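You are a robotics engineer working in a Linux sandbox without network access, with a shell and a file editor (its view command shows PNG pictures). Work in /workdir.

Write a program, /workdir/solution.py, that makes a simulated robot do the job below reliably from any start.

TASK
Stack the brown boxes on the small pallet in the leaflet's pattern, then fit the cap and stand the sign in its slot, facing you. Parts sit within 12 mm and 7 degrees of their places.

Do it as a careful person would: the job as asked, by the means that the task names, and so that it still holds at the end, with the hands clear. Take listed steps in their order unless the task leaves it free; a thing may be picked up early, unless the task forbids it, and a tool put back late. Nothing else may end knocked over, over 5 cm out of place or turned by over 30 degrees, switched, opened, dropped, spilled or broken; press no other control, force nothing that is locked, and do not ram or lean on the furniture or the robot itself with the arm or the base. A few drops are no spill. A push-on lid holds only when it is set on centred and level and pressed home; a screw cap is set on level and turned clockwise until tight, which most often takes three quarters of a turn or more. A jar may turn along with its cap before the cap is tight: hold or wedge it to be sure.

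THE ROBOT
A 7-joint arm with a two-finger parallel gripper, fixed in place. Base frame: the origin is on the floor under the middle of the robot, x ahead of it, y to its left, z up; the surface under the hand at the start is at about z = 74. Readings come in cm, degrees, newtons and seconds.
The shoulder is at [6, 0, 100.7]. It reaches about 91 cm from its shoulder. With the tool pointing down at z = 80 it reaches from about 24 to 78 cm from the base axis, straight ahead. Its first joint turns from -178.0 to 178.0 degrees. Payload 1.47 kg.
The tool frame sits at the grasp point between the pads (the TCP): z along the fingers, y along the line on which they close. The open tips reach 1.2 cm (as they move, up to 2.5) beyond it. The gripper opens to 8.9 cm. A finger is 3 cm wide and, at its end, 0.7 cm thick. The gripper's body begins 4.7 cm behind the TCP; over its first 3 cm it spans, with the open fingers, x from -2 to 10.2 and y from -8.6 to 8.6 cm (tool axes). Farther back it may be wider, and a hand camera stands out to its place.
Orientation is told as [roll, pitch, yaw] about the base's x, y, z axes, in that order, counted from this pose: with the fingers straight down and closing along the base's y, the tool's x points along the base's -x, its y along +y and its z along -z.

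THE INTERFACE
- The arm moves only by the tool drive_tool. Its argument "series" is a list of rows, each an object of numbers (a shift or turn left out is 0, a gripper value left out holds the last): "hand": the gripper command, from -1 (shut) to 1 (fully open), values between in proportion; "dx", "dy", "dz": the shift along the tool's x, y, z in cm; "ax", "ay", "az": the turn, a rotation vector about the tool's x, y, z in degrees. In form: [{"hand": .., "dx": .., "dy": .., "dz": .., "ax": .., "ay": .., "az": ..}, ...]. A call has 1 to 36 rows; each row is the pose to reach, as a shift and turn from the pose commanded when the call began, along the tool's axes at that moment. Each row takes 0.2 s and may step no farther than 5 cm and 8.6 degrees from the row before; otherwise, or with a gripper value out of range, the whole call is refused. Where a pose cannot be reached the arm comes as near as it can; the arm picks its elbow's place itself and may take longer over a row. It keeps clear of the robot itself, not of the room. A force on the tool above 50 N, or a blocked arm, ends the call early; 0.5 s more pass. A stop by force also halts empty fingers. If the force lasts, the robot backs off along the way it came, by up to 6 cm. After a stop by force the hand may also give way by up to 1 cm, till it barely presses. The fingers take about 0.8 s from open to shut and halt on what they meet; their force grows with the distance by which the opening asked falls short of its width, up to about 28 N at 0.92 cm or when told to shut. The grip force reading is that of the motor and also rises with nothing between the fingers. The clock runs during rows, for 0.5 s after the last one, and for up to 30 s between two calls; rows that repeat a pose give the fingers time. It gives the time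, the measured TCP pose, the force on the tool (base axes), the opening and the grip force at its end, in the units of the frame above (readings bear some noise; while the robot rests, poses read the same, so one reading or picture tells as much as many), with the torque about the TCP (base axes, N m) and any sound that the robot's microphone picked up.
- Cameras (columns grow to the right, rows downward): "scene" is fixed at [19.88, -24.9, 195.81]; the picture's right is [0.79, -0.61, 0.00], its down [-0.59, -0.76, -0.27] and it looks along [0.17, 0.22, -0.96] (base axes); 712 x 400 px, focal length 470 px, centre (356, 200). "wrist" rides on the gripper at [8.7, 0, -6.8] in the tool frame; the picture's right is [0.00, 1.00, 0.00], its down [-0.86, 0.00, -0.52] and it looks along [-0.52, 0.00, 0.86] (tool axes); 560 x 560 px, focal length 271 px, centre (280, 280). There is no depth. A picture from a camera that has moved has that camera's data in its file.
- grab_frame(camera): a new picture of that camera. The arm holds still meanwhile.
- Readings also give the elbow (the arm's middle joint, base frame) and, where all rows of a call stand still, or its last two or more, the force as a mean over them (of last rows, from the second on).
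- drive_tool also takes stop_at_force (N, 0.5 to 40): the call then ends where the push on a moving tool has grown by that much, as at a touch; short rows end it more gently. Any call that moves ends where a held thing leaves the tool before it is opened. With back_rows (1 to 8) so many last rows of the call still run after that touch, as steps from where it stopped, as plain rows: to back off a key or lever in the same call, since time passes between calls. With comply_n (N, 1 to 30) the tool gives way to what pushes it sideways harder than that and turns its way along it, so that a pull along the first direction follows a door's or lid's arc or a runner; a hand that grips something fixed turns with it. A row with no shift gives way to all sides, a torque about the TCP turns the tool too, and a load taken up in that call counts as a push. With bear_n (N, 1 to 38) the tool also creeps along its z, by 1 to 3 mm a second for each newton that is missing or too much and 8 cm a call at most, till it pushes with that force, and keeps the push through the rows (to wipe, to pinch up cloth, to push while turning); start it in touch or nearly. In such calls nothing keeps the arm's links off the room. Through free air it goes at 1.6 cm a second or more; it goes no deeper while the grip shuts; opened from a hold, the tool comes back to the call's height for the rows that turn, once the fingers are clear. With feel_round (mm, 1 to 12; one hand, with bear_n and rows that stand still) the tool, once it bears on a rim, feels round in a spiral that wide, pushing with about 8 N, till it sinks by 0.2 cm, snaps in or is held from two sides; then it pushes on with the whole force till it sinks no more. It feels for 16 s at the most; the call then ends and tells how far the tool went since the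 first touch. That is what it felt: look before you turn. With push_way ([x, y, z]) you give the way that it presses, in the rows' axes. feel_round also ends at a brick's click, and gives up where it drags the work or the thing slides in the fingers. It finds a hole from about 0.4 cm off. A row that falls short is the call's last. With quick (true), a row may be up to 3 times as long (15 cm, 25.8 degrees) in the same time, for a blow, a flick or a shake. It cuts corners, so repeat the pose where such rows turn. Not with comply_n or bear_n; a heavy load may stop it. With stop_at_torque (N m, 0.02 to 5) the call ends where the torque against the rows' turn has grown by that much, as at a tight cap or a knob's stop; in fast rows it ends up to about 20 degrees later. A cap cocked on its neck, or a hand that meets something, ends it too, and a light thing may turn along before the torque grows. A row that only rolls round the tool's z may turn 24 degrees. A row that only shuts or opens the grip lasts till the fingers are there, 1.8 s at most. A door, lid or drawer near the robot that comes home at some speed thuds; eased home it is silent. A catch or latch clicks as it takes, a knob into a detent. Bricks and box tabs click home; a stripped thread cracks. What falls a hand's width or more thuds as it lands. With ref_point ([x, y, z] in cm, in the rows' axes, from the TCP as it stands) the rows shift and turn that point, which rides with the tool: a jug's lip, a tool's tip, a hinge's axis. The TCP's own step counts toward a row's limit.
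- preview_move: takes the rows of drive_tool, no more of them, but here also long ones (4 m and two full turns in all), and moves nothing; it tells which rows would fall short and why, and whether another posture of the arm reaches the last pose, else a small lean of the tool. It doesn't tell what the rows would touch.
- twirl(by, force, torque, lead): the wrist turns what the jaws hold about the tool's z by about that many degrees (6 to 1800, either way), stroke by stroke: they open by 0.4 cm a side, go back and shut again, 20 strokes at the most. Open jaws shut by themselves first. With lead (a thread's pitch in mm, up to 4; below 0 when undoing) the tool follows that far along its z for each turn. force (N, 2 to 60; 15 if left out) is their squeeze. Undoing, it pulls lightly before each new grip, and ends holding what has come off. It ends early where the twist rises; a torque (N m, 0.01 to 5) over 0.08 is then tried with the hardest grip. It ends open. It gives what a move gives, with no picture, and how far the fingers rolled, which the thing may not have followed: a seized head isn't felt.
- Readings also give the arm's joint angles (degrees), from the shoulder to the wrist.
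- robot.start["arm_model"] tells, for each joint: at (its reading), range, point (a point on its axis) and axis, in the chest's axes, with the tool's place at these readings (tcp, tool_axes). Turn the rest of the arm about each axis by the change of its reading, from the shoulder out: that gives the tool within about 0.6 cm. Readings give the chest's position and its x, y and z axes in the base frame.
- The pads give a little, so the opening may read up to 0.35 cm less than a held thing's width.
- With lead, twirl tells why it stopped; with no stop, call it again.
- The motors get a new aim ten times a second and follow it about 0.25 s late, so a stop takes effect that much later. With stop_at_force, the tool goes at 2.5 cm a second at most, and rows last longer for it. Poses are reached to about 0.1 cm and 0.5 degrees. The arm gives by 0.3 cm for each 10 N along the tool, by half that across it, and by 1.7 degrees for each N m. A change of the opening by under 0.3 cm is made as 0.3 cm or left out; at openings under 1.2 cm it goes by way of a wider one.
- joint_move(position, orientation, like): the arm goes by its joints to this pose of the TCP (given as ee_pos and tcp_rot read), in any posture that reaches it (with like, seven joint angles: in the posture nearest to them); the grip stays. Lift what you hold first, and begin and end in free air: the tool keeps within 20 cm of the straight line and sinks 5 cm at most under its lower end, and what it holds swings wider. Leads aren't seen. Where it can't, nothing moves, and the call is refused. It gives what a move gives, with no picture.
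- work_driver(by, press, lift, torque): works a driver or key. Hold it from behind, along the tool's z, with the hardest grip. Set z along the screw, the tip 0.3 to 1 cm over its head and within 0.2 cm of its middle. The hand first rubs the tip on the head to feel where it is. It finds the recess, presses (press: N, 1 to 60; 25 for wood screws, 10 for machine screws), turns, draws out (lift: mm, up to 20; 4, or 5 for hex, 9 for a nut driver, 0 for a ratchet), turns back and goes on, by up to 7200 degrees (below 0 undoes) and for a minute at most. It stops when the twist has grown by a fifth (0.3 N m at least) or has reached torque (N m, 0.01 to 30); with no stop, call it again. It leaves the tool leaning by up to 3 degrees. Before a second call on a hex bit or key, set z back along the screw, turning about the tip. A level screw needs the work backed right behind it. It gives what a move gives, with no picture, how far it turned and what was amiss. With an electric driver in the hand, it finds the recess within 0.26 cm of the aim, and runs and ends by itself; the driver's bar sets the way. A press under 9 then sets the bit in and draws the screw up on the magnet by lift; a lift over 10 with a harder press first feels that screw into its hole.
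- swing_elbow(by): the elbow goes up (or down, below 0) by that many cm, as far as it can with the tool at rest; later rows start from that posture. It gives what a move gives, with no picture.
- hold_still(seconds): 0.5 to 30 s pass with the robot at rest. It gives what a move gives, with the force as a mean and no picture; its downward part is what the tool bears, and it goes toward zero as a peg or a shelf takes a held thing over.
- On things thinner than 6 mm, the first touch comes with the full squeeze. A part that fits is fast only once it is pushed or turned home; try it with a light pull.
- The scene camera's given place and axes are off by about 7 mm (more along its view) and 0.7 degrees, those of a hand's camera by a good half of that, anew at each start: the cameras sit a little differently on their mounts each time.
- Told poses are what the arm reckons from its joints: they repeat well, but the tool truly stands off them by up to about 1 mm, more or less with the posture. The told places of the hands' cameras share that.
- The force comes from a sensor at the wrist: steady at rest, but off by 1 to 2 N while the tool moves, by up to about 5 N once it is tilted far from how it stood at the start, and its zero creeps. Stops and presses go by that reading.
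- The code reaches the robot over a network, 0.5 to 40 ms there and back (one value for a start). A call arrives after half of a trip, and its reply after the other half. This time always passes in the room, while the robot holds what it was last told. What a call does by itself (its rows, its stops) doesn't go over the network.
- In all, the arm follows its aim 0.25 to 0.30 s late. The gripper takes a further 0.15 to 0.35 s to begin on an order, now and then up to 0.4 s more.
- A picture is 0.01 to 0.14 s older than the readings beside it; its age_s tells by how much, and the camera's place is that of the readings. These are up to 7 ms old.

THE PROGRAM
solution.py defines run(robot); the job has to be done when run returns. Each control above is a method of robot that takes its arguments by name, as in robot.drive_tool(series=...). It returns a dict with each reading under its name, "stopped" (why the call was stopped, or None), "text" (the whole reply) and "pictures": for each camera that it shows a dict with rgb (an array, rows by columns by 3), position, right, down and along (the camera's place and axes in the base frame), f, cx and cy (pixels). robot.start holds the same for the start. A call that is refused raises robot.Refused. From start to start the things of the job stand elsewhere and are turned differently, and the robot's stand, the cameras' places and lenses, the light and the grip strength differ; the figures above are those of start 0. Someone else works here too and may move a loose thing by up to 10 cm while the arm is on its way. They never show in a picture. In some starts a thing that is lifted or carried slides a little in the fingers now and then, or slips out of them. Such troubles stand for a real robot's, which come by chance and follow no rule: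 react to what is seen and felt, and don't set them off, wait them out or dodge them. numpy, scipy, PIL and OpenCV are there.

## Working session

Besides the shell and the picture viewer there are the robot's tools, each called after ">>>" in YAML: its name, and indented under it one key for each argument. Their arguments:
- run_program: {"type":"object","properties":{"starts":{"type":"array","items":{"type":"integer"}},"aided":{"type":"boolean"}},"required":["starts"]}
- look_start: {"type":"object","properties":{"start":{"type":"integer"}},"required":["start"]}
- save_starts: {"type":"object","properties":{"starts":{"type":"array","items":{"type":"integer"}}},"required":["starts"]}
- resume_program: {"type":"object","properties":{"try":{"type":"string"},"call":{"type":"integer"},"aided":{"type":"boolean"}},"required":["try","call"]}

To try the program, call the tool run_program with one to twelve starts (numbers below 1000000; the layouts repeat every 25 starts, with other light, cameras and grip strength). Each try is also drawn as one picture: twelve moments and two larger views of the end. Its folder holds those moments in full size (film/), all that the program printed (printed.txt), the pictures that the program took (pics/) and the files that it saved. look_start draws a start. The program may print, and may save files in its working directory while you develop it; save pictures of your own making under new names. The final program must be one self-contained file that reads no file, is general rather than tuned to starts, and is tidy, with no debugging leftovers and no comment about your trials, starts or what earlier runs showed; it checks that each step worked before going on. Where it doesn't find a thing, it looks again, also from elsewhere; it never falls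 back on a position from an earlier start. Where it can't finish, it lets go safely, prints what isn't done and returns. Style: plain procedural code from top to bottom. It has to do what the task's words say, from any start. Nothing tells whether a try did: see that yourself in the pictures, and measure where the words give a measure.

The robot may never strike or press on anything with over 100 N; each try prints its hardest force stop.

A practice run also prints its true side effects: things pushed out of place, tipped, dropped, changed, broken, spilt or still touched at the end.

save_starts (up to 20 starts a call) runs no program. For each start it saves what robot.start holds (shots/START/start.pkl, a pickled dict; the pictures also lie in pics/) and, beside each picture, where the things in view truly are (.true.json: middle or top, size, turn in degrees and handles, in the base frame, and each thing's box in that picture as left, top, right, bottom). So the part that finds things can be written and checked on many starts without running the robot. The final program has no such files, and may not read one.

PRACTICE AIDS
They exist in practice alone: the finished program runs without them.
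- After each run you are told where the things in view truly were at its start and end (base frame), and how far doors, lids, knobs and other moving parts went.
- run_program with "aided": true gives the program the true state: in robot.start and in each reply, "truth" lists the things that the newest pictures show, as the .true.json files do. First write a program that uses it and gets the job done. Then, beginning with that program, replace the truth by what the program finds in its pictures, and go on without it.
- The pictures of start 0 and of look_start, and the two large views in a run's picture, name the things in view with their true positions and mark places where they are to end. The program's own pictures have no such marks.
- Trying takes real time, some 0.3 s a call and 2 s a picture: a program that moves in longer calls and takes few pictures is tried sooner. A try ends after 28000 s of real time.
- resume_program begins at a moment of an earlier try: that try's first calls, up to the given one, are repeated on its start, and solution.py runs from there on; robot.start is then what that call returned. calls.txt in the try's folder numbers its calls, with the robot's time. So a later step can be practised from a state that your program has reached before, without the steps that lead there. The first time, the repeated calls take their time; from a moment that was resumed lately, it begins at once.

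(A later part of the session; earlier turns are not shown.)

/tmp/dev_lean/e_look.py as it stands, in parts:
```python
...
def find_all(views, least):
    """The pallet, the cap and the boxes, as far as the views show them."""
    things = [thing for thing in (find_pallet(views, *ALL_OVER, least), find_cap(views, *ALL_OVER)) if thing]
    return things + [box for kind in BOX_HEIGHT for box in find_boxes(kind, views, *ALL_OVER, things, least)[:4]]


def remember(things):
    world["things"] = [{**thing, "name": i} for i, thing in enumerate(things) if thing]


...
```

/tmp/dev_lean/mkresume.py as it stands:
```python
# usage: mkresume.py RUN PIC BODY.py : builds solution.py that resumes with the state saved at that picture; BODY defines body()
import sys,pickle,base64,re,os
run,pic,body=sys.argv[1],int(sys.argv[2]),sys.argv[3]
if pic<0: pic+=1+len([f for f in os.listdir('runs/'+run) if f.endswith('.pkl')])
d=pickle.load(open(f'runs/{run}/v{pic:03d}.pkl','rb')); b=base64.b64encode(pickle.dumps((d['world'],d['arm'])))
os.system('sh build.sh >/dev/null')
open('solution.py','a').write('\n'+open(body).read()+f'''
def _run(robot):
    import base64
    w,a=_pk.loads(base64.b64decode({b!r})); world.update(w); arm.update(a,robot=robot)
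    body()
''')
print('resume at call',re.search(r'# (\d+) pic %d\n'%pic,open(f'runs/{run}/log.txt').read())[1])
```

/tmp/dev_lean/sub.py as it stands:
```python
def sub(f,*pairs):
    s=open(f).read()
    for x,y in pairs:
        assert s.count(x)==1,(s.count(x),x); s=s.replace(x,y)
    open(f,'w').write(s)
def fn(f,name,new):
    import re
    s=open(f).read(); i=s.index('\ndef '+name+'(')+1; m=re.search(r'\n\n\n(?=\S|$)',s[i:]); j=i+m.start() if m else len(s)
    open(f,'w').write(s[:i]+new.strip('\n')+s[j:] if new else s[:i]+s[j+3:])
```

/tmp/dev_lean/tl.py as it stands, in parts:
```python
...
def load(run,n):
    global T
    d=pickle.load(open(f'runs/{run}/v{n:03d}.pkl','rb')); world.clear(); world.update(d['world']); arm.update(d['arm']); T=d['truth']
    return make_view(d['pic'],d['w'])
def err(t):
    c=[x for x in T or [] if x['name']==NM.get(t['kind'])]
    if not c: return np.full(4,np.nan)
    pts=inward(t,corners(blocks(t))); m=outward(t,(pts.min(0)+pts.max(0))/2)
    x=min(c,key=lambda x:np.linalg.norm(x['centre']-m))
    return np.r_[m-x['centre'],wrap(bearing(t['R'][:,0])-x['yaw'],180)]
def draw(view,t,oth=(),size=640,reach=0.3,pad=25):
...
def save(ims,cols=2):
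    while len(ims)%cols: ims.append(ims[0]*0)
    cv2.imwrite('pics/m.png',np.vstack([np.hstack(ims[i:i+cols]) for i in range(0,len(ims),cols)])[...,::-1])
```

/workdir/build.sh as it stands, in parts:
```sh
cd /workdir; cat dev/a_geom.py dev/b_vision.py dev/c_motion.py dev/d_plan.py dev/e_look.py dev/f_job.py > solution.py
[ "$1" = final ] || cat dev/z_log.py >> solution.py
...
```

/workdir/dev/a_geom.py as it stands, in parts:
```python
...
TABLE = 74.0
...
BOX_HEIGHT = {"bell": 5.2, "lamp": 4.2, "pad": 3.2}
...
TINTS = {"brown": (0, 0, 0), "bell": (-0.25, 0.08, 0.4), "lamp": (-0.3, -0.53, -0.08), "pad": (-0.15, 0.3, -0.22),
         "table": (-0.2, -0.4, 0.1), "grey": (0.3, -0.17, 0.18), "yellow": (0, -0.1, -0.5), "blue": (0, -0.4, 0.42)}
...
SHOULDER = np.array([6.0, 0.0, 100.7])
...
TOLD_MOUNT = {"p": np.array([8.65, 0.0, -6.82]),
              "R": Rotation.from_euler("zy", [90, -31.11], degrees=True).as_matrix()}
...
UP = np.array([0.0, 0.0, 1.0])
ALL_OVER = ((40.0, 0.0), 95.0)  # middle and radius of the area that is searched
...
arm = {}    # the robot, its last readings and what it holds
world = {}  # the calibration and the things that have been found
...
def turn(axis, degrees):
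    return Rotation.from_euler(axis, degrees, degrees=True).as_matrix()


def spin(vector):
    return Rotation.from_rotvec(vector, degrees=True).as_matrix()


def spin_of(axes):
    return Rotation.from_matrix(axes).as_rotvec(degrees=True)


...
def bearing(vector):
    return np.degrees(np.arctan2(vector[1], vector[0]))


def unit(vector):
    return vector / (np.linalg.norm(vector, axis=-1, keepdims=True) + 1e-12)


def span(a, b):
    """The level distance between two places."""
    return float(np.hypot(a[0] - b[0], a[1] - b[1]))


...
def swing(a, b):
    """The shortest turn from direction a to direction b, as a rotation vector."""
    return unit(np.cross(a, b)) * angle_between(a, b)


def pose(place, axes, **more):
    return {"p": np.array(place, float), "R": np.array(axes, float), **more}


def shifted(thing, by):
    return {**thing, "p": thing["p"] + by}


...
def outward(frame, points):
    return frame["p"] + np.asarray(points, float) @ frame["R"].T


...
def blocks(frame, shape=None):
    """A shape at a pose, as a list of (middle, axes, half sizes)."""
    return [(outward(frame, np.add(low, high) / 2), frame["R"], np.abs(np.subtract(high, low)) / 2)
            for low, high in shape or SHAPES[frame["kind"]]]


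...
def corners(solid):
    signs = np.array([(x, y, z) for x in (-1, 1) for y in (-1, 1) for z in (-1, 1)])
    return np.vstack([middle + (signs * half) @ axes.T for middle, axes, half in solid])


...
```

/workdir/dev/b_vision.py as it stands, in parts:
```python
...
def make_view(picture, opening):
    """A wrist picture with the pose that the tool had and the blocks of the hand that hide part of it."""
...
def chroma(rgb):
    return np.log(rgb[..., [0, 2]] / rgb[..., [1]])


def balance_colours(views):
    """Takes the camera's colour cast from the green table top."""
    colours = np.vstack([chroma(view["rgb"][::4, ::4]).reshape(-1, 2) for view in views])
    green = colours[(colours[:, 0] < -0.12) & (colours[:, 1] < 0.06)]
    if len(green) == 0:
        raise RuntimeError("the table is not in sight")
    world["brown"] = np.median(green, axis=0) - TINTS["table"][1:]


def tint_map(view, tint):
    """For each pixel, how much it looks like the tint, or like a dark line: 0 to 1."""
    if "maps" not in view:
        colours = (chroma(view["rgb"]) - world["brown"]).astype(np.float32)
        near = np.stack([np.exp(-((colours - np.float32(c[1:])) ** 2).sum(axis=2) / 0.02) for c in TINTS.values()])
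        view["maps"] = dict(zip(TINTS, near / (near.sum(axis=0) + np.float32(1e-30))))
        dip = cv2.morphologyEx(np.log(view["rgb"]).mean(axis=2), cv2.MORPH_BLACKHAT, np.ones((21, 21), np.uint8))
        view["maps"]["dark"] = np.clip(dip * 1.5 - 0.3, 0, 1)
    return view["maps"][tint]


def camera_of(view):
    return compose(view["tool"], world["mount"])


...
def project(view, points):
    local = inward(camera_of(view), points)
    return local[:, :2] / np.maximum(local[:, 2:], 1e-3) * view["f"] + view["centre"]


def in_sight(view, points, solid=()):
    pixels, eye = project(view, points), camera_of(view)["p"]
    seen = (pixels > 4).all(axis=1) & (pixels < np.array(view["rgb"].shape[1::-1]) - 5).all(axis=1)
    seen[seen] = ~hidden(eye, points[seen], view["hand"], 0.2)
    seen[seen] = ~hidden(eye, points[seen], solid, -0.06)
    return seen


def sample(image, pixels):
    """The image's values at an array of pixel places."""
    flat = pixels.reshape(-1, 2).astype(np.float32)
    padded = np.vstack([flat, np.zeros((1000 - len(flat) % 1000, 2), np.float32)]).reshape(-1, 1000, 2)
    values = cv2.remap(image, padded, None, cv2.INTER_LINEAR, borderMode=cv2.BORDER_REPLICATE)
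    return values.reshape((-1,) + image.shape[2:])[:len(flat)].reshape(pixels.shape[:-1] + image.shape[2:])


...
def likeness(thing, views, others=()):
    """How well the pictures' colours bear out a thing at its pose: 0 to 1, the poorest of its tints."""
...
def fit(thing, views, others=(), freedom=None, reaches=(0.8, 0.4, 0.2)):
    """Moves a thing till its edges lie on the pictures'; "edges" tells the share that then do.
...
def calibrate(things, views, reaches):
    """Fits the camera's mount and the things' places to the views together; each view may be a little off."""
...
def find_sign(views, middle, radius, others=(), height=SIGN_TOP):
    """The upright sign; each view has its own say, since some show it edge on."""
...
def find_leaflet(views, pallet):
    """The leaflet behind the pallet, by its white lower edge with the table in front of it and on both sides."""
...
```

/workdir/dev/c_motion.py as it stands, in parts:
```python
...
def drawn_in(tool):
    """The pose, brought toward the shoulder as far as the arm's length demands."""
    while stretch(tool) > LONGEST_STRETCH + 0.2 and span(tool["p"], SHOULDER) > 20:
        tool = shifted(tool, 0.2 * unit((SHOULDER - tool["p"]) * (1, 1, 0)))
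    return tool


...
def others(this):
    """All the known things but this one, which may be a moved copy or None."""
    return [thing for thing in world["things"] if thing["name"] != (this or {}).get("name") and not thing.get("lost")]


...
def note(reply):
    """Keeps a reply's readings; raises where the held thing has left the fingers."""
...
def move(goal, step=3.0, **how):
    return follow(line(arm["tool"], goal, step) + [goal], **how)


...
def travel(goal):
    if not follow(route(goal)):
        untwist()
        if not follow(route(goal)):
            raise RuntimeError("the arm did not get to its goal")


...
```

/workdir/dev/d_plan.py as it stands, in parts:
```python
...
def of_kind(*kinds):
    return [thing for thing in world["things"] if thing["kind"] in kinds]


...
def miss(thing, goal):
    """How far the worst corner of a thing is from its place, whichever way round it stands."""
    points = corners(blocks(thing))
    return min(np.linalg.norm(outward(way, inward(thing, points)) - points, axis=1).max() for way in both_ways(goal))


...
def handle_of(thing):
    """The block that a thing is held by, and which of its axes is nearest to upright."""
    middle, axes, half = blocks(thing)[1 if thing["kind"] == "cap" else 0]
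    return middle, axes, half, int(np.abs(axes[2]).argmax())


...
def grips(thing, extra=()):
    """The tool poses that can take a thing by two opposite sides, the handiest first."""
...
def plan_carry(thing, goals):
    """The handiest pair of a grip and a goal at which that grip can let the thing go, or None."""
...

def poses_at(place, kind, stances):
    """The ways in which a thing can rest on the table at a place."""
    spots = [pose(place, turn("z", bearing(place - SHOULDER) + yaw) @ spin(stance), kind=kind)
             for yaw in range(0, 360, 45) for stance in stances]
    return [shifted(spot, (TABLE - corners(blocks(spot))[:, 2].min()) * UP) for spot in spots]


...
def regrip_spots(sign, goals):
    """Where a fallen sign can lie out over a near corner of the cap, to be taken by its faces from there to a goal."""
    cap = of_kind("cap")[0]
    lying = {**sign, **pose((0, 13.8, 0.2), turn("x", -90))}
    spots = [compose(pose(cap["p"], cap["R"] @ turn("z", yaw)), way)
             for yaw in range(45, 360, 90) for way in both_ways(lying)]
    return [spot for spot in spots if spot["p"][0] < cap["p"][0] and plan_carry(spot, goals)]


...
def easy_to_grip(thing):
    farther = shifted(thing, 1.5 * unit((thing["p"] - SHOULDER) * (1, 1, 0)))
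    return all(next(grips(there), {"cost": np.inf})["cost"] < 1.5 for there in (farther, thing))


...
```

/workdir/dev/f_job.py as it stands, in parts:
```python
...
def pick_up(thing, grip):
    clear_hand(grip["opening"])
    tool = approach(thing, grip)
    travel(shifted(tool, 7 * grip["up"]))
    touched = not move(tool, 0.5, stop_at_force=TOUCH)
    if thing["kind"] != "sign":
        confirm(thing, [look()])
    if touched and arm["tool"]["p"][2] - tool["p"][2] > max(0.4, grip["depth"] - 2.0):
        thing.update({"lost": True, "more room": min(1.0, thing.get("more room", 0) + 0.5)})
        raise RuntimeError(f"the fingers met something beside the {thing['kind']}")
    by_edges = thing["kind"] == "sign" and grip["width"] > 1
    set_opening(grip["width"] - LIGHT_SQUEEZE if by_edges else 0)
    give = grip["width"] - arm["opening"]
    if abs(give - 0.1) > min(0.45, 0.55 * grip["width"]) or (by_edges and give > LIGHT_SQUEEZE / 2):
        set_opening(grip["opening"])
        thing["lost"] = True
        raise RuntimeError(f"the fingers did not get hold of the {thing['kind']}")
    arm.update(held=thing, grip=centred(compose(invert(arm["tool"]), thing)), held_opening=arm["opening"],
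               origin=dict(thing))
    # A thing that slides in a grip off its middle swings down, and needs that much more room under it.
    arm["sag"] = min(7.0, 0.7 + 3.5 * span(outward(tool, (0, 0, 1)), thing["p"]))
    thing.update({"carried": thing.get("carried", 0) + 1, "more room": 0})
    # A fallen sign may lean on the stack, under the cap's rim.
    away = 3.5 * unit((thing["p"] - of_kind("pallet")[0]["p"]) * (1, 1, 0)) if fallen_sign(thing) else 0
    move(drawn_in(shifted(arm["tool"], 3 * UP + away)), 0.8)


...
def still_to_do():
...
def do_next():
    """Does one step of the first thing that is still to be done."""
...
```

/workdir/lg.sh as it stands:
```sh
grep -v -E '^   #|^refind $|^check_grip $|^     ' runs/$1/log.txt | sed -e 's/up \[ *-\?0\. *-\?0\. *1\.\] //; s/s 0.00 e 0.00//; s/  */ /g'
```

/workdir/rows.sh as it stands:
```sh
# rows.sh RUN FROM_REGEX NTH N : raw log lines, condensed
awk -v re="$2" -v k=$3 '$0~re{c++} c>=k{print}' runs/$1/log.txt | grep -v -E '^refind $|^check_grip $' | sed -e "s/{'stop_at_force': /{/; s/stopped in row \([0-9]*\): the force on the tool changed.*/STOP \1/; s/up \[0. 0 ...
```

```bash
cd /workdir && sh lg.sh 033_start501 | cut -c1-150 | head -12; cat dev/tsurvey.py; cat dev/z_log.py | head -40
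```

```text
untwist 
TROUBLE not all of the things were found
untwist 
survey -> mount [-0.35 -0.35 0.85] 
pick_up bell5 [32.74 63.74 76.6 ] 81.7 s 0.85 e 0.96 grip [0. 0. 1.26] [14.43 0. -0. 0. ] open 7.0
refind -> True bell5 [32.69 63.66 76.6 ] 81.7 s 0.96 e 1.00 moved [-0.04 -0.09 0. ] miss 0.10 ERR [-0.01 0.06 0. ] -0 tilt 0
refind -> True bell5 [32.69 63.68 76.6 ] 81.7 s 0.78 e 0.65 moved [-0. 0.02 0. ] miss 0.03 ERR [-0.01 0.08 0. ] -0 tilt 0
set_down bell [55.37 33.37 79.6 ] 45.1 
check_grip -> [-0.03 0. 0.33] [-0. -0.12 -0. ] ERR [-0.03 -0. -0.15] -0 tilt 0
refind -> True bell5 [55.43 33.45 79.6 ] 45.4 s 0.90 e 0.86 moved [0.06 0.07 0. ] miss 0.12 ERR [0.13 0.15 0. ] 0 tilt 0
pick_up bell3 [ 2.02 61.18 76.6 ] 23.1 s 0.91 e 0.97 grip [0. 0. 1.26] [-70.63 0. -0. 0. ] open 7.0
refind -> True bell3 [ 1.99 61.12 76.6 ] 23.3 s 0.94 e 0.98 moved [-0.03 -0.06 0. ] miss 0.09 ERR [-0.01 0.02 0. ] 0 tilt 0
exec(open('dev/tl.py').read())
import os,re
cv2.setNumThreads(1)
for r in sys.argv[1:]:
    vs=[load(r,n) for n in range(1,9)]
    world.clear(); world.update(mount=dict(TOLD_MOUNT),table=TABLE,things=[])
    views,close=vs[:5],vs[5:]
    balance_colours(views); remember(find_all(views,0.35))
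    calibrate(world["things"], views + close, (0.8, 0.4, 0.2))
    things = find_all(views, 0.55)
    calibrate(things, views + close, (0.3, 0.2))
    sign = find_sign(views, *ALL_OVER, things) or find_sign(views+close, *ALL_OVER, things)
    lf=find_leaflet(views,things[0])
    print(r,len(things),'min %.2f'%min(t['score'] for t in things),'sign',sign and round(sign['score'],2),'leaf',lf and (inward(things[0],lf['p'])[:2],round(wrap(bearing(lf['R'][:,0])-bearing(things[0]['R'][:,0]))),round(lf['score'],2)),flush=True)


# ==== development logging
import pickle as _pk, time as _tm, traceback as _tb
np.set_printoptions(precision=2,suppress=True,linewidth=220)
_NM={'bell':'bell box','lamp':'lamp box','pad':'pad box','pallet':'small pallet','cap':'pallet cap','sign':'header sign','leaflet':'leaflet'}
_D={'n':0,'pic':0,'truth':None,'f':None}
def _log(*a):
    print(*a,file=_D['f'],flush=True) if _D['f'] else None
def _err(t):
    c=[x for x in _D['truth'] or [] if x['name']==_NM.get(t['kind'])]
    if not c: return ''
    pts=inward(t,corners(blocks(t))); m=outward(t,(pts.min(0)+pts.max(0))/2)
    x=min(c,key=lambda x:np.linalg.norm(x['centre']-m))
    return f"ERR {m-x['centre']} {wrap(bearing(t['R'][:,0])-x['yaw'],180):.0f} tilt {x['tilt']}"
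class _Rob:
    def __init__(s,r): s.r=r; s.start=r.start; s.Refused=r.Refused
    def __getattr__(s,name):
        def call(**kw):
            _D['n']+=1
            try: o=getattr(s.r,name)(**kw)
            except s.r.Refused as e:
                _log('   #',_D['n'],name,'REFUSED',e); raise
            if name=='grab_frame':
                _D['pic']+=1; _D['truth']=o.get('truth')
                _pk.dump(dict(pic=o['pictures'][kw['camera']],truth=o.get('truth'),w=arm['opening'],world=world,arm={k:v for k,v in arm.items() if k!='robot'}),open('v%03d.pkl'%_D['pic'],'wb'))
                _log('   #',_D['n'],'pic',_D['pic'])
            else:
                _log('   #',_D['n'],name[:5],len(kw.get('series',[])),{k:v for k,v in kw.items() if k in('stop_at_force','bear_n')} or '','t',o['time'],o['ee_pos'],o['tcp_rot'],'F',o['wrist_force'],'w',o['grip_width'],np.round(o['joint angles']).astype(int),'el',round(o['elbow'][2]),(o['stopped'] or '')[:70],' '.join(l for l in o['text'].split('\n') if 'sound' in l or 'heard' in l or 'thud' in l))
            return o
        return call
def _wrap(name,before=None,after=None):
    f=globals()[name]
    def g(*a,**k):
        if before: _log(name,before(*a,**k))
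        try: r=f(*a,**k)
        except RuntimeError as e:
            if name=='do_next': _log('TROUBLE',e)
            raise
        if after: _log(name,'->',after(r,*a,**k))
```

```bash
cd /workdir && awk '/^survey/{exit} /pic/{n++} /TROUBLE/{print "trouble after",n} END{print n}' runs/033_start501/log.txt; cat > t.py <<'E'
exec(open('dev/tl.py').read())
r='033_start501'
TT=[]
vs=[]
for n in range(1,11): vs.append(load(r,n)); TT+=T
T=TT
load(r,60); good=world['mount']; T=TT
def mo(m): return m['p']-TOLD_MOUNT['p'],spin_of(m['R']@TOLD_MOUNT['R'].T)
print('final',mo(good))
world.clear(); world.update(mount=dict(TOLD_MOUNT),things=[])
views,close=vs[:7],vs[7:]
balance_colours(views)
calibrate(find_all(views, 0.35), views, (1.2, 0.8, 0.4)); print(mo(world['mount']))
remember(find_all(views, 0.35)); pallet=of_kind('pallet')[0]; print(len(world['things']),err(pallet))
for _ in range(3):
    calibrate(world["things"], views + close, (1.8, 1.8, 1.2, 0.8, 0.4, 0.2))
    print(mo(world['mount']),err(pallet),[round(miss(fit(pallet, [view], others(pallet), reaches=(1.8, 0.8, 0.3)), pallet),2) for view in close])
things=find_all(views,0.55)
print([(t['kind'],round(t['score'],2)) for t in things])
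s=find_sign(views,*ALL_OVER,things); print(s and (s['score'],err(s)))
save([draw(v,pallet,others(pallet),size=500) for v in close],3)
E
python3 t.py
```

```text
trouble after 27
46
final (array([-0.35, -0.35,  0.85]), array([ 0.03, -0.16,  0.03]))
(array([-0.03, -0.36,  0.85]), array([ 0.01, -0.23,  0.04]))
12 [0.26 0.26 0.   0.02]
(array([-0.35, -0.35,  0.83]), array([ 0.04, -0.16,  0.03])) [0.05 0.1  0.   0.06] [np.float64(0.03), np.float64(0.04), np.float64(0.03)]
(array([-0.35, -0.35,  0.83]), array([ 0.04, -0.16,  0.03])) [0.05 0.1  0.   0.06] [np.float64(0.03), np.float64(0.04), np.float64(0.03)]
(array([-0.35, -0.35,  0.83]), array([ 0.04, -0.16,  0.03])) [0.05 0.1  0.   0.06] [np.float64(0.03), np.float64(0.04), np.float64(0.03)]
[('pallet', 0.82), ('cap', 0.83), ('bell', 0.93), ('bell', 0.89), ('bell', 0.87), ('bell', 0.81), ('lamp', 0.89), ('lamp', 0.86), ('lamp', 0.85), ('lamp', 0.83), ('pad', 0.9), ('pad', 0.87)]
(0.9152622348928309, array([ 0.12,  0.11,  0.  , -0.17]))
```

View /workdir/pics/m.png

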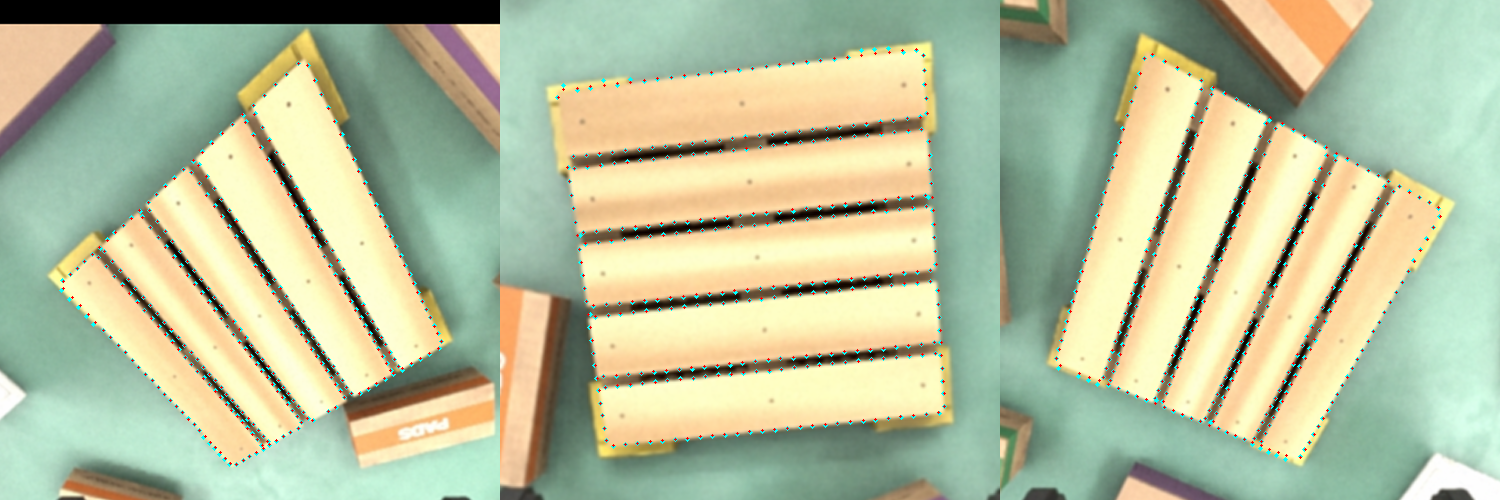

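```bash
cd /workdir && cat > t.py <<'E'
exec(open('dev/tl.py').read())
r='033_start501'
TT=[];vs=[]
for n in range(1,8): vs.append(load(r,n)); TT+=T
load(r,47); T=TT
views=vs; balance_colours(views); print(world['brown'])
ims=[]
for b in of_kind('pad','bell','cap'):
    top=outward(b,(0,0,BOX_HEIGHT.get(b['kind'],0)/2))
    v=max([v for v in views if in_sight(v,top[None])[0]],key=lambda v:unit(camera_of(v)['p']-top)[2])
    pts=top+np.array([(4,0,0),(0,1.8,0)])@b['R'].T
    c=sample(v['rgb'],project(v,pts)); f=fit(b,views,others(b))
    print(b['kind'],b['p'],round(likeness(b,views,others(b)),2),round(f['edges'],2),(c-8).round().tolist(),(chroma(c)-world['brown']).round(2).tolist())
    if b['kind']=='pad': ims.append(draw(v,b,size=380))
save(ims,4)
E
python3 t.py
```

```text
[ 0.18 -0.21]
cap [72.27 21.75 76.4 ] 0.7 0.99 [[246.0, 207.0, 167.0], [189.0, 158.0, 128.0]] [[-0.02, 0.01], [-0.01, 0.01]]
bell [39.97 19.23 76.6 ] 0.86 0.99 [[189.0, 139.0, 185.0], [252.0, 226.0, 177.0]] [[0.11, 0.48], [-0.08, -0.02]]
bell [ 2.02 61.18 76.6 ] 0.84 0.94 [[202.0, 151.0, 200.0], [254.0, 243.0, 192.0]] [[0.09, 0.48], [-0.14, -0.01]]
bell [62.23  0.59 76.6 ] 0.77 0.98 [[208.0, 156.0, 205.0], [254.0, 244.0, 193.0]] [[0.09, 0.47], [-0.14, -0.01]]
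bell [32.74 63.74 76.6 ] 0.69 0.95 [[216.0, 168.0, 212.0], [253.0, 252.0, 204.0]] [[0.06, 0.43], [-0.18, 0.01]]
pad [34.91 42.46 75.6 ] 0.81 1.0 [[252.0, 173.0, 102.0], [254.0, 236.0, 188.0]] [[0.18, -0.29], [-0.11, -0.01]]
pad [92.91  7.62 75.6 ] 0.84 0.96 [[253.0, 180.0, 114.0], [254.0, 242.0, 196.0]] [[0.15, -0.22], [-0.14, 0.01]]
pad [19.36 68.28 75.6 ] 0.64 0.97 [[254.0, 196.0, 133.0], [254.0, 243.0, 196.0]] [[0.07, -0.16], [-0.14, 0.01]]
pad [59.84 57.52 75.6 ] 0.55 0.92 [[253.0, 185.0, 123.0], [254.0, 246.0, 201.0]] [[0.12, -0.17], [-0.15, 0.01]]
```

View /workdir/pics/m.png

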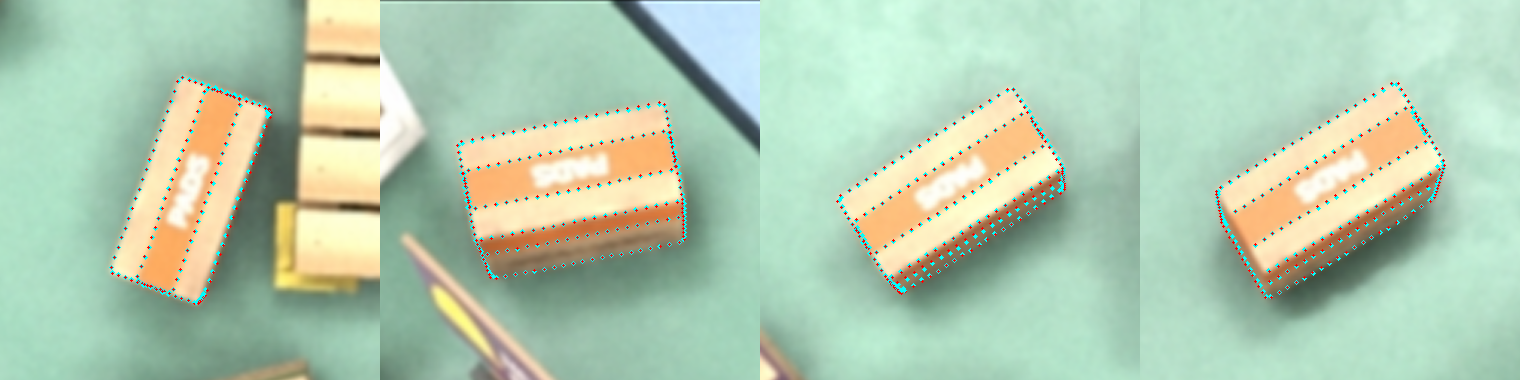

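```bash
cd /workdir && python3 - <<'E'
import sys; sys.path.insert(0,'dev')
from sub import *
sub('dev/b_vision.py',
('''        near = np.stack([np.exp(-((colours - np.float32(c[1:])) ** 2).sum(axis=2) / 0.02) for c in TINTS.values()])
''','''        off = colours - np.float32([c[1:] for c in TINTS.values()])[:, None, None]
        # In glaring light first red and then green is cut off, so too little of it counts less.
        clipped = (view["rgb"][..., :2] > 256) & (view["rgb"][..., 2:] < 250)
        off[clipped & (off * np.float32((1, -1)) < 0)] *= 0.25
        near = np.exp(-(off[..., 0] ** 2 + off[..., 1] ** 2) / 0.02)
'''))
sub('dev/d_plan.py',
('''    return [spot for spot in spots if spot["p"][0] < cap["p"][0] and plan_carry(spot, goals)]
''','''    near = sorted(spots, key=lambda spot: span(spot["p"], SHOULDER))[:4]
    return [spot for spot in near if plan_carry(spot, goals)]
'''))
sub('dev/f_job.py',
('''    travel(shifted(tool, 7 * grip["up"]))
''','''    drawn_back = drawn_in(shifted(tool, 7 * grip["up"]))
    travel(drawn_back)
'''),
('''    if touched and arm["tool"]["p"][2] - tool["p"][2] > max(0.4, grip["depth"] - 2.0):
        thing.update({"lost": True, "more room": min(1.0, thing.get("more room", 0) + 0.5)})
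''','''    if touched and (arm["tool"]["p"] - tool["p"]) @ grip["up"] > max(0.4, grip["depth"] - 2.0):
        thing.update({"lost": True, "more room": min(1.0, thing.get("more room", 0) + 0.5)})
        move(drawn_back, 0.8)
'''),
('''        thing["lost"] = True
        raise RuntimeError(f"the fingers did not get hold''','''        thing["lost"] = True
        move(drawn_back, 0.8)
        raise RuntimeError(f"the fingers did not get hold'''))
E
cat > t.py <<'E'
import cv2,glob,numpy as np,re
seen={}
for d in sorted(glob.glob('runs/*_start*')):
    s=int(d.split('start')[1]); fs=sorted(glob.glob(d+'/pics/*_wrist.png'))
    if len(fs)<55: continue
    im=np.vstack([cv2.imread(f)[::4,::4,::-1].reshape(-1,3) for f in fs[1:6]]).astype(float)+8
    c=np.log(im[:,[0,2]]/im[:,[1]]); g=(c[:,0]<-.12)&(c[:,1]<.06)
    seen[s]=(int(np.median(im[g,1])-8),*np.median(c[g],0).round(2).tolist(),d[5:])
v=sorted(seen.values()); print(len(v),[x[0] for x in v]); print(v[:3],v[-5:])
for k in (1,2): w=sorted(v,key=lambda x:x[k]); print(w[:2],w[-2:])
E
python3 t.py
cat > dev/texp.py <<'E'
exec(open('dev/tl.py').read())
cv2.setNumThreads(1)
for a in sys.argv[1:]:
    r,gain=a.split(':'); gain=np.array([float(g) for g in gain.split(',')])
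    vs=[];TT=[]
    for n in range(1,11):
        d=pickle.load(open(f'runs/{r}/v{n:03d}.pkl','rb')); TT+=d['truth'] or []
        d['pic']['rgb']=(np.asarray(d['pic']['rgb'])*gain).clip(0,255).astype(np.uint8); vs.append(make_view(d['pic'],d['w']))
    T=TT; t0=time.time()
    world.clear(); world.update(mount=dict(TOLD_MOUNT),things=[])
    views,close=vs[:7],vs[7:]
    balance_colours(views); calibrate(find_all(views,0.35),views,(1.2,.8,.4)); remember(find_all(views,0.35))
    calibrate(world["things"], views + close, (1.8,1.8,1.2,0.8, 0.4, 0.2))
    things = find_all(views, 0.55)
    sign = find_sign(views, *ALL_OVER, things) or find_sign(views+close, *ALL_OVER, things)
    lf=find_leaflet(views,things[0])
    print(a,len(things),' '.join(t['kind'][0]+'%.2f'%t['score'] for t in things),'sign',sign and round(sign['score'],2),'leaf',lf and round(lf['score'],2),err(things[0]),round(time.time()-t0),flush=True)
E
python3 dev/texp.py 033_start501:1 033_start501:1.08 033_start501:1.16 & python3 dev/texp.py 033_start510:1 033_start510:0.6 030_start400:1; wait
```

```text
62 [113, 118, 118, 123, 123, 128, 128, 129, 129, 130, 131, 131, 131, 133, 138, 139, 139, 140, 143, 143, 144, 145, 145, 146, 147, 147, 147, 147, 148, 148, 148, 148, 149, 149, 150, 150, 150, 151, 153, 154, 156, 156, 156, 157, 161, 162, 162, 163, 163, 164, 167, 173, 173, 178, 180, 180, 188, 189, 190, 191, 202, 212]
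[(113, -0.32, -0.04, '020_start0'), (118, -0.25, -0.16, '014_start3'), (118, -0.23, -0.17, '017_start24')] [(189, -0.23, -0.11, '017_start19'), (190, -0.2, -0.16, '030_start402'), (191, -0.27, -0.1, '019_start215'), (202, -0.22, -0.12, '011_start22'), (212, -0.22, -0.11, '033_start501')]
[(113, -0.32, -0.04, '020_start0'), (129, -0.32, -0.03, '014_start15')] [(133, -0.16, -0.19, '018_start216'), (147, -0.15, -0.2, '018_start209')]
[(147, -0.15, -0.2, '018_start209'), (133, -0.16, -0.19, '018_start216')] [(129, -0.32, -0.03, '014_start15'), (156, -0.32, -0.02, '032_start507')]
033_start510:1 14 p0.99 c0.87 b0.97 b0.96 b0.95 b0.94 l0.94 l0.93 l0.91 l0.90 p0.97 p0.95 p0.93 p0.93 sign 0.94 leaf 0.84 [-0.04 -0.05  0.    0.07] 50
033_start501:1 14 p0.77 c0.84 b0.92 b0.89 b0.89 b0.85 l0.90 l0.88 l0.86 l0.85 p0.91 p0.88 p0.87 p0.85 sign 0.92 leaf 0.85 [0.07 0.11 0.   0.07] 50
033_start501:1.08 14 p0.70 c0.83 b0.86 b0.84 b0.81 b0.77 l0.81 l0.79 l0.78 l0.73 p0.82 p0.82 p0.78 p0.77 sign 0.91 leaf 0.86 [0.06 0.11 0.   0.06] 48
033_start510:0.6 14 p0.99 c0.85 b0.97 b0.95 b0.95 b0.94 l0.94 l0.92 l0.90 l0.90 p0.96 p0.95 p0.93 p0.91 sign 0.92 leaf 0.85 [-0.04 -0.05  0.    0.06] 48
033_start501:1.16 12 p0.60 c0.84 b0.78 b0.76 b0.73 b0.70 l0.73 l0.72 l0.72 l0.65 p0.77 p0.70 sign 0.91 leaf 0.76 [0.05 0.12 0.   0.05] 43
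030_start400:1 14 p0.96 c0.66 b0.95 b0.94 b0.92 b0.90 l0.93 l0.92 l0.86 l0.85 p0.93 p0.91 p0.90 p0.83 sign 0.88 leaf 0.87 [-0.08 -0.03  0.   -0.02] 46
```

```bash
cd /workdir && python3 - <<'E'
import sys; sys.path.insert(0,'dev')
from sub import *
sub('dev/b_vision.py',
('''    green = colours[(colours[:, 0] < -0.12) & (colours[:, 1] < 0.06)]
''','''    red, blue = colours.T
    green = colours[(red + blue < -0.2) & (np.abs(red - blue + 0.12) < 0.4)]
'''))
sub('dev/d_plan.py',
('''def poses_at(place''','''def come_to_rest(thing):
    """The thing as it would lie level on the table."""
    _, axes, _, upright = handle_of(thing)
    level = {**thing, "R": spin(swing(axes[:, upright] * np.sign(axes[2, upright]), UP)) @ axes}
    return shifted(level, (TABLE - corners(blocks(level))[:, 2].min()) * UP)


def poses_at(place'''),
('''    spots = [pose(place, turn("z", bearing(place - SHOULDER) + yaw) @ spin(stance), kind=kind)
             for yaw in range(0, 360, 45) for stance in stances]
    return [shifted(spot, (TABLE - corners(blocks(spot))[:, 2].min()) * UP) for spot in spots]
''','''    resting = [come_to_rest(pose(place, spin(stance), kind=kind)) for stance in stances]
    return [{**spot, "R": turn("z", bearing(place - SHOULDER) + yaw) @ spot["R"]}
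            for yaw in range(0, 360, 45) for spot in resting]
'''),
('''next(grips(there), {"cost"''','''next(grips(come_to_rest(there)), {"cost"'''))
E
cat > body2.py <<'E'
def body():
    note(arm['robot'].hold_still(seconds=0.5))
    of_kind('sign')[0].update(p=np.array([42.3,49.3,90]),lost=True)
    for i in range(9):
        if not still_to_do(): break
        try: do_next()
        except (RuntimeError, arm['robot'].Refused) as e: print('T',e)
    print(still_to_do())
E
python3 dev/mkresume.py 033_start510 -1 body2.py
```

```text
resume at call 341
```

>>> resume_program:
  try: "032_start510"
  call: 357
  aided: true

```text
start 510: the program ran to its end; ended at 969 s after 103 calls; force stops 0; side effects: none; picture: runs/034_start510/film.png
truly, at the start (base frame, cm): bell box middle [30.2, 23.0, 76.6], turned -53.0 degrees; bell box middle [19.3, 61.5, 76.6], turned 38.0 degrees; bell box middle [50.4, 7.6, 76.6], turned 45.0 degrees; bell box middle [31.5, 68.3, 76.6], turned 102.0 degrees; lamp box middle [18.4, 42.2, 76.1], turned 109.0 degrees; lamp box middle [7.0, 54.9, 76.1], turned 31.0 degrees; lamp box middle [40.6, 10.6, 76.1], turned 80.0 degrees; lamp box middle [63.5, -2.9, 76.1], turned -54.0 degrees; pad box middle [-4.4, 62.0, 75.6], turned 101.0 degrees; pad box middle [34.3, 48.8, 75.6], turned 61.0 degrees; pad box middle [15.8, 72.5, 75.6], turned 9.0 degrees; pad box middle [86.0, 6.1, 75.6], turned -155.0 degrees; pallet cap middle [65.8, 23.6, 76.3], turned -41.0 degrees; header sign middle [73.9, 9.6, 78.5], turned 45.0 degrees; small pallet middle [42.4, 35.4, 75.5], turned -45.0 degrees
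truly, at the end (base frame, cm): bell box middle [44.5, 41.2, 79.6], turned 135.0 degrees; bell box middle [36.7, 37.5, 79.6], turned 45.0 degrees; bell box middle [48.2, 33.3, 79.6], turned 45.0 degrees; lamp box middle [44.7, 29.7, 84.3], turned 45.0 degrees; lamp box middle [48.2, 37.5, 84.3], turned -44.0 degrees; lamp box middle [36.6, 33.3, 84.3], turned 135.0 degrees; lamp box middle [40.3, 41.2, 84.3], turned 46.0 degrees; pad box middle [39.8, 30.1, 88.0], turned 135.0 degrees; pad box middle [43.9, 40.7, 88.0], turned 139.0 degrees; pad box middle [48.0, 33.2, 88.0], turned -135.0 degrees; pallet cap middle [29.3, 46.8, 79.2], turned 134.0 degrees; header sign middle [24.2, 34.1, 77.8], turned 82.0 degrees; small pallet middle [42.4, 35.4, 75.5], turned -45.0 degrees
T the sign is not where it was
['standing the sign']
calls 103 pics 29 cpu 21
```

```bash
cd /workdir && sh lg.sh 034_start510 | cut -c1-160; sh rows.sh 034_start510 '^pick_up' 2 40
```

```text
search sign14 [42.3 49.3 90. ] -45.0 s 0.86 e 0.93
search -> sign14 [42.88 55.5 74.19] 159.9 up [-0. 0.91 -0.42] s 0.89 e 0.94 ERR [-0.1 0.01 0.02] -0 tilt 115
drag sign14 [42.88 55.5 74.19] 159.9 up [-0. 0.91 -0.42] s 0.89 e 0.94
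refind -> True sign14 [42.85 55.5 74.19] 160.0 up [-0. 0.91 -0.42] s 0.98 e 0.99 moved [-0.03 -0. 0. ] miss 0.04 ERR [-0.12 0. 0.02] 0 tilt 115
refind -> True sign14 [42.84 55.56 74.19] 160.1 up [-0. 0.91 -0.42] s 0.99 e 1.00 moved [ 1.11 -0.99 0. ] miss 1.50 ERR [-0.12 -0.04 0.02] 0 tilt 115
drag sign14 [42.84 55.56 74.19] 160.1 up [-0. 0.91 -0.42] s 0.99 e 1.00
refind -> True sign14 [42.85 55.51 74.19] 160.1 up [-0. 0.91 -0.42] s 0.96 e 0.95 moved [ 0. -0.05 0. ] miss 0.05 ERR [-0.12 -0.09 0.02] 0 tilt 115
refind -> True sign14 [42.87 55.55 74.19] 160.2 up [-0. 0.91 -0.42] s 0.99 e 1.00 moved [ 1.16 -1.09 0. ] miss 1.60 ERR [-0.1 -0.05 0.02] 0 tilt 115
drag sign14 [42.87 55.55 74.19] 160.2 up [-0. 0.91 -0.42] s 0.99 e 1.00
refind -> True sign14 [42.87 55.51 74.19] 160.1 up [-0. 0.91 -0.42] s 0.95 e 0.93 moved [ 0.01 -0.04 0. ] miss 0.04 ERR [-0.09 -0.08 0.02] 0 tilt 115
refind -> True sign14 [42.86 55.57 74.19] 160.2 up [-0. 0.91 -0.42] s 0.99 e 1.00 moved [ 1.01 -1.04 0. ] miss 1.47 ERR [-0.1 -0.03 0.02] 0 tilt 115
drag sign14 [42.86 55.57 74.19] 160.2 up [-0. 0.91 -0.42] s 0.99 e 1.00
refind -> True sign14 [42.86 55.51 74.19] 160.1 up [-0. 0.91 -0.42] s 0.95 e 0.94 moved [-0.01 -0.05 0. ] miss 0.06 ERR [-0.11 -0.08 0.02] 0 tilt 115
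refind -> True sign14 [42.86 55.58 74.19] 160.2 up [-0. 0.91 -0.42] s 0.99 e 1.00 moved [ 1.18 -0.97 0. ] miss 1.54 ERR [-0.1 -0.02 0.02] 0 tilt 115
drag sign14 [42.86 55.58 74.19] 160.2 up [-0. 0.91 -0.42] s 0.99 e 1.00
refind -> True sign14 [42.85 55.52 74.19] 160.1 up [-0. 0.91 -0.42] s 0.96 e 0.94 moved [-0.01 -0.07 0. ] miss 0.07 ERR [-0.11 -0.08 0.02] 0 tilt 115
refind -> True sign14 [42.85 55.55 74.19] 160.2 up [-0. 0.91 -0.42] s 0.99 e 1.00 moved [ 1.11 -1.1 0. ] miss 1.57 ERR [-0.11 -0.05 0.02] 0 tilt 115
drag sign14 [42.85 55.55 74.19] 160.2 up [-0. 0.91 -0.42] s 0.99 e 1.00
refind -> False sign14 [42.85 55.55 74.19] 160.2 up [-0. 0.91 -0.42] s 0.99 e 1.00 moved [0. 0. 0.] miss 0.00 ERR [-2.51 -1.35 1.02] -2 tilt 100
TROUBLE the sign is not where it was
search sign14 [42.85 55.55 74.19] 160.2 up [-0. 0.91 -0.42] s 0.99 e 1.00
search -> sign14 [45.26 57.18 74.17] -18.4 up [-0. -0.98 -0.18] s 0.96 e 0.97 ERR [-0.11 -0.05 0. ] -0 tilt 100
pick_up sign14 [45.26 57.18 74.17] -18.4 up [-0. -0.98 -0.18] s 0.96 e 0.97 grip [-4.95 -1.88 -3. ] [-77.44 -2.15 10.02 0. ] open 8.8
refind -> True sign14 [45.25 57.16 74.17] -18.4 up [-0. -0.98 -0.18] s 1.00 e 0.99 moved [-0.01 -0.01 0. ] miss 0.02 ERR [-0.12 -0.06 0. ] -0 tilt 100
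set_down sign14 [28.6 35.4 90. ] 90.0 up [ 0. -1. 0.] s 0.96 e 0.97
check_grip -> [ 0.11 0. -0.13] [-0. 0.03 -0. ] ERR [-0.07 0.05 0.07] -0 tilt 89
refind -> False sign14 [28.6 35.4 90. ] 90.0 up [ 0. -1. 0.] s 1.00 e 0.99 moved [0. 0. 0.] miss 0.00 ERR [ 8.5 1.3 12.2] 8 tilt 107
```

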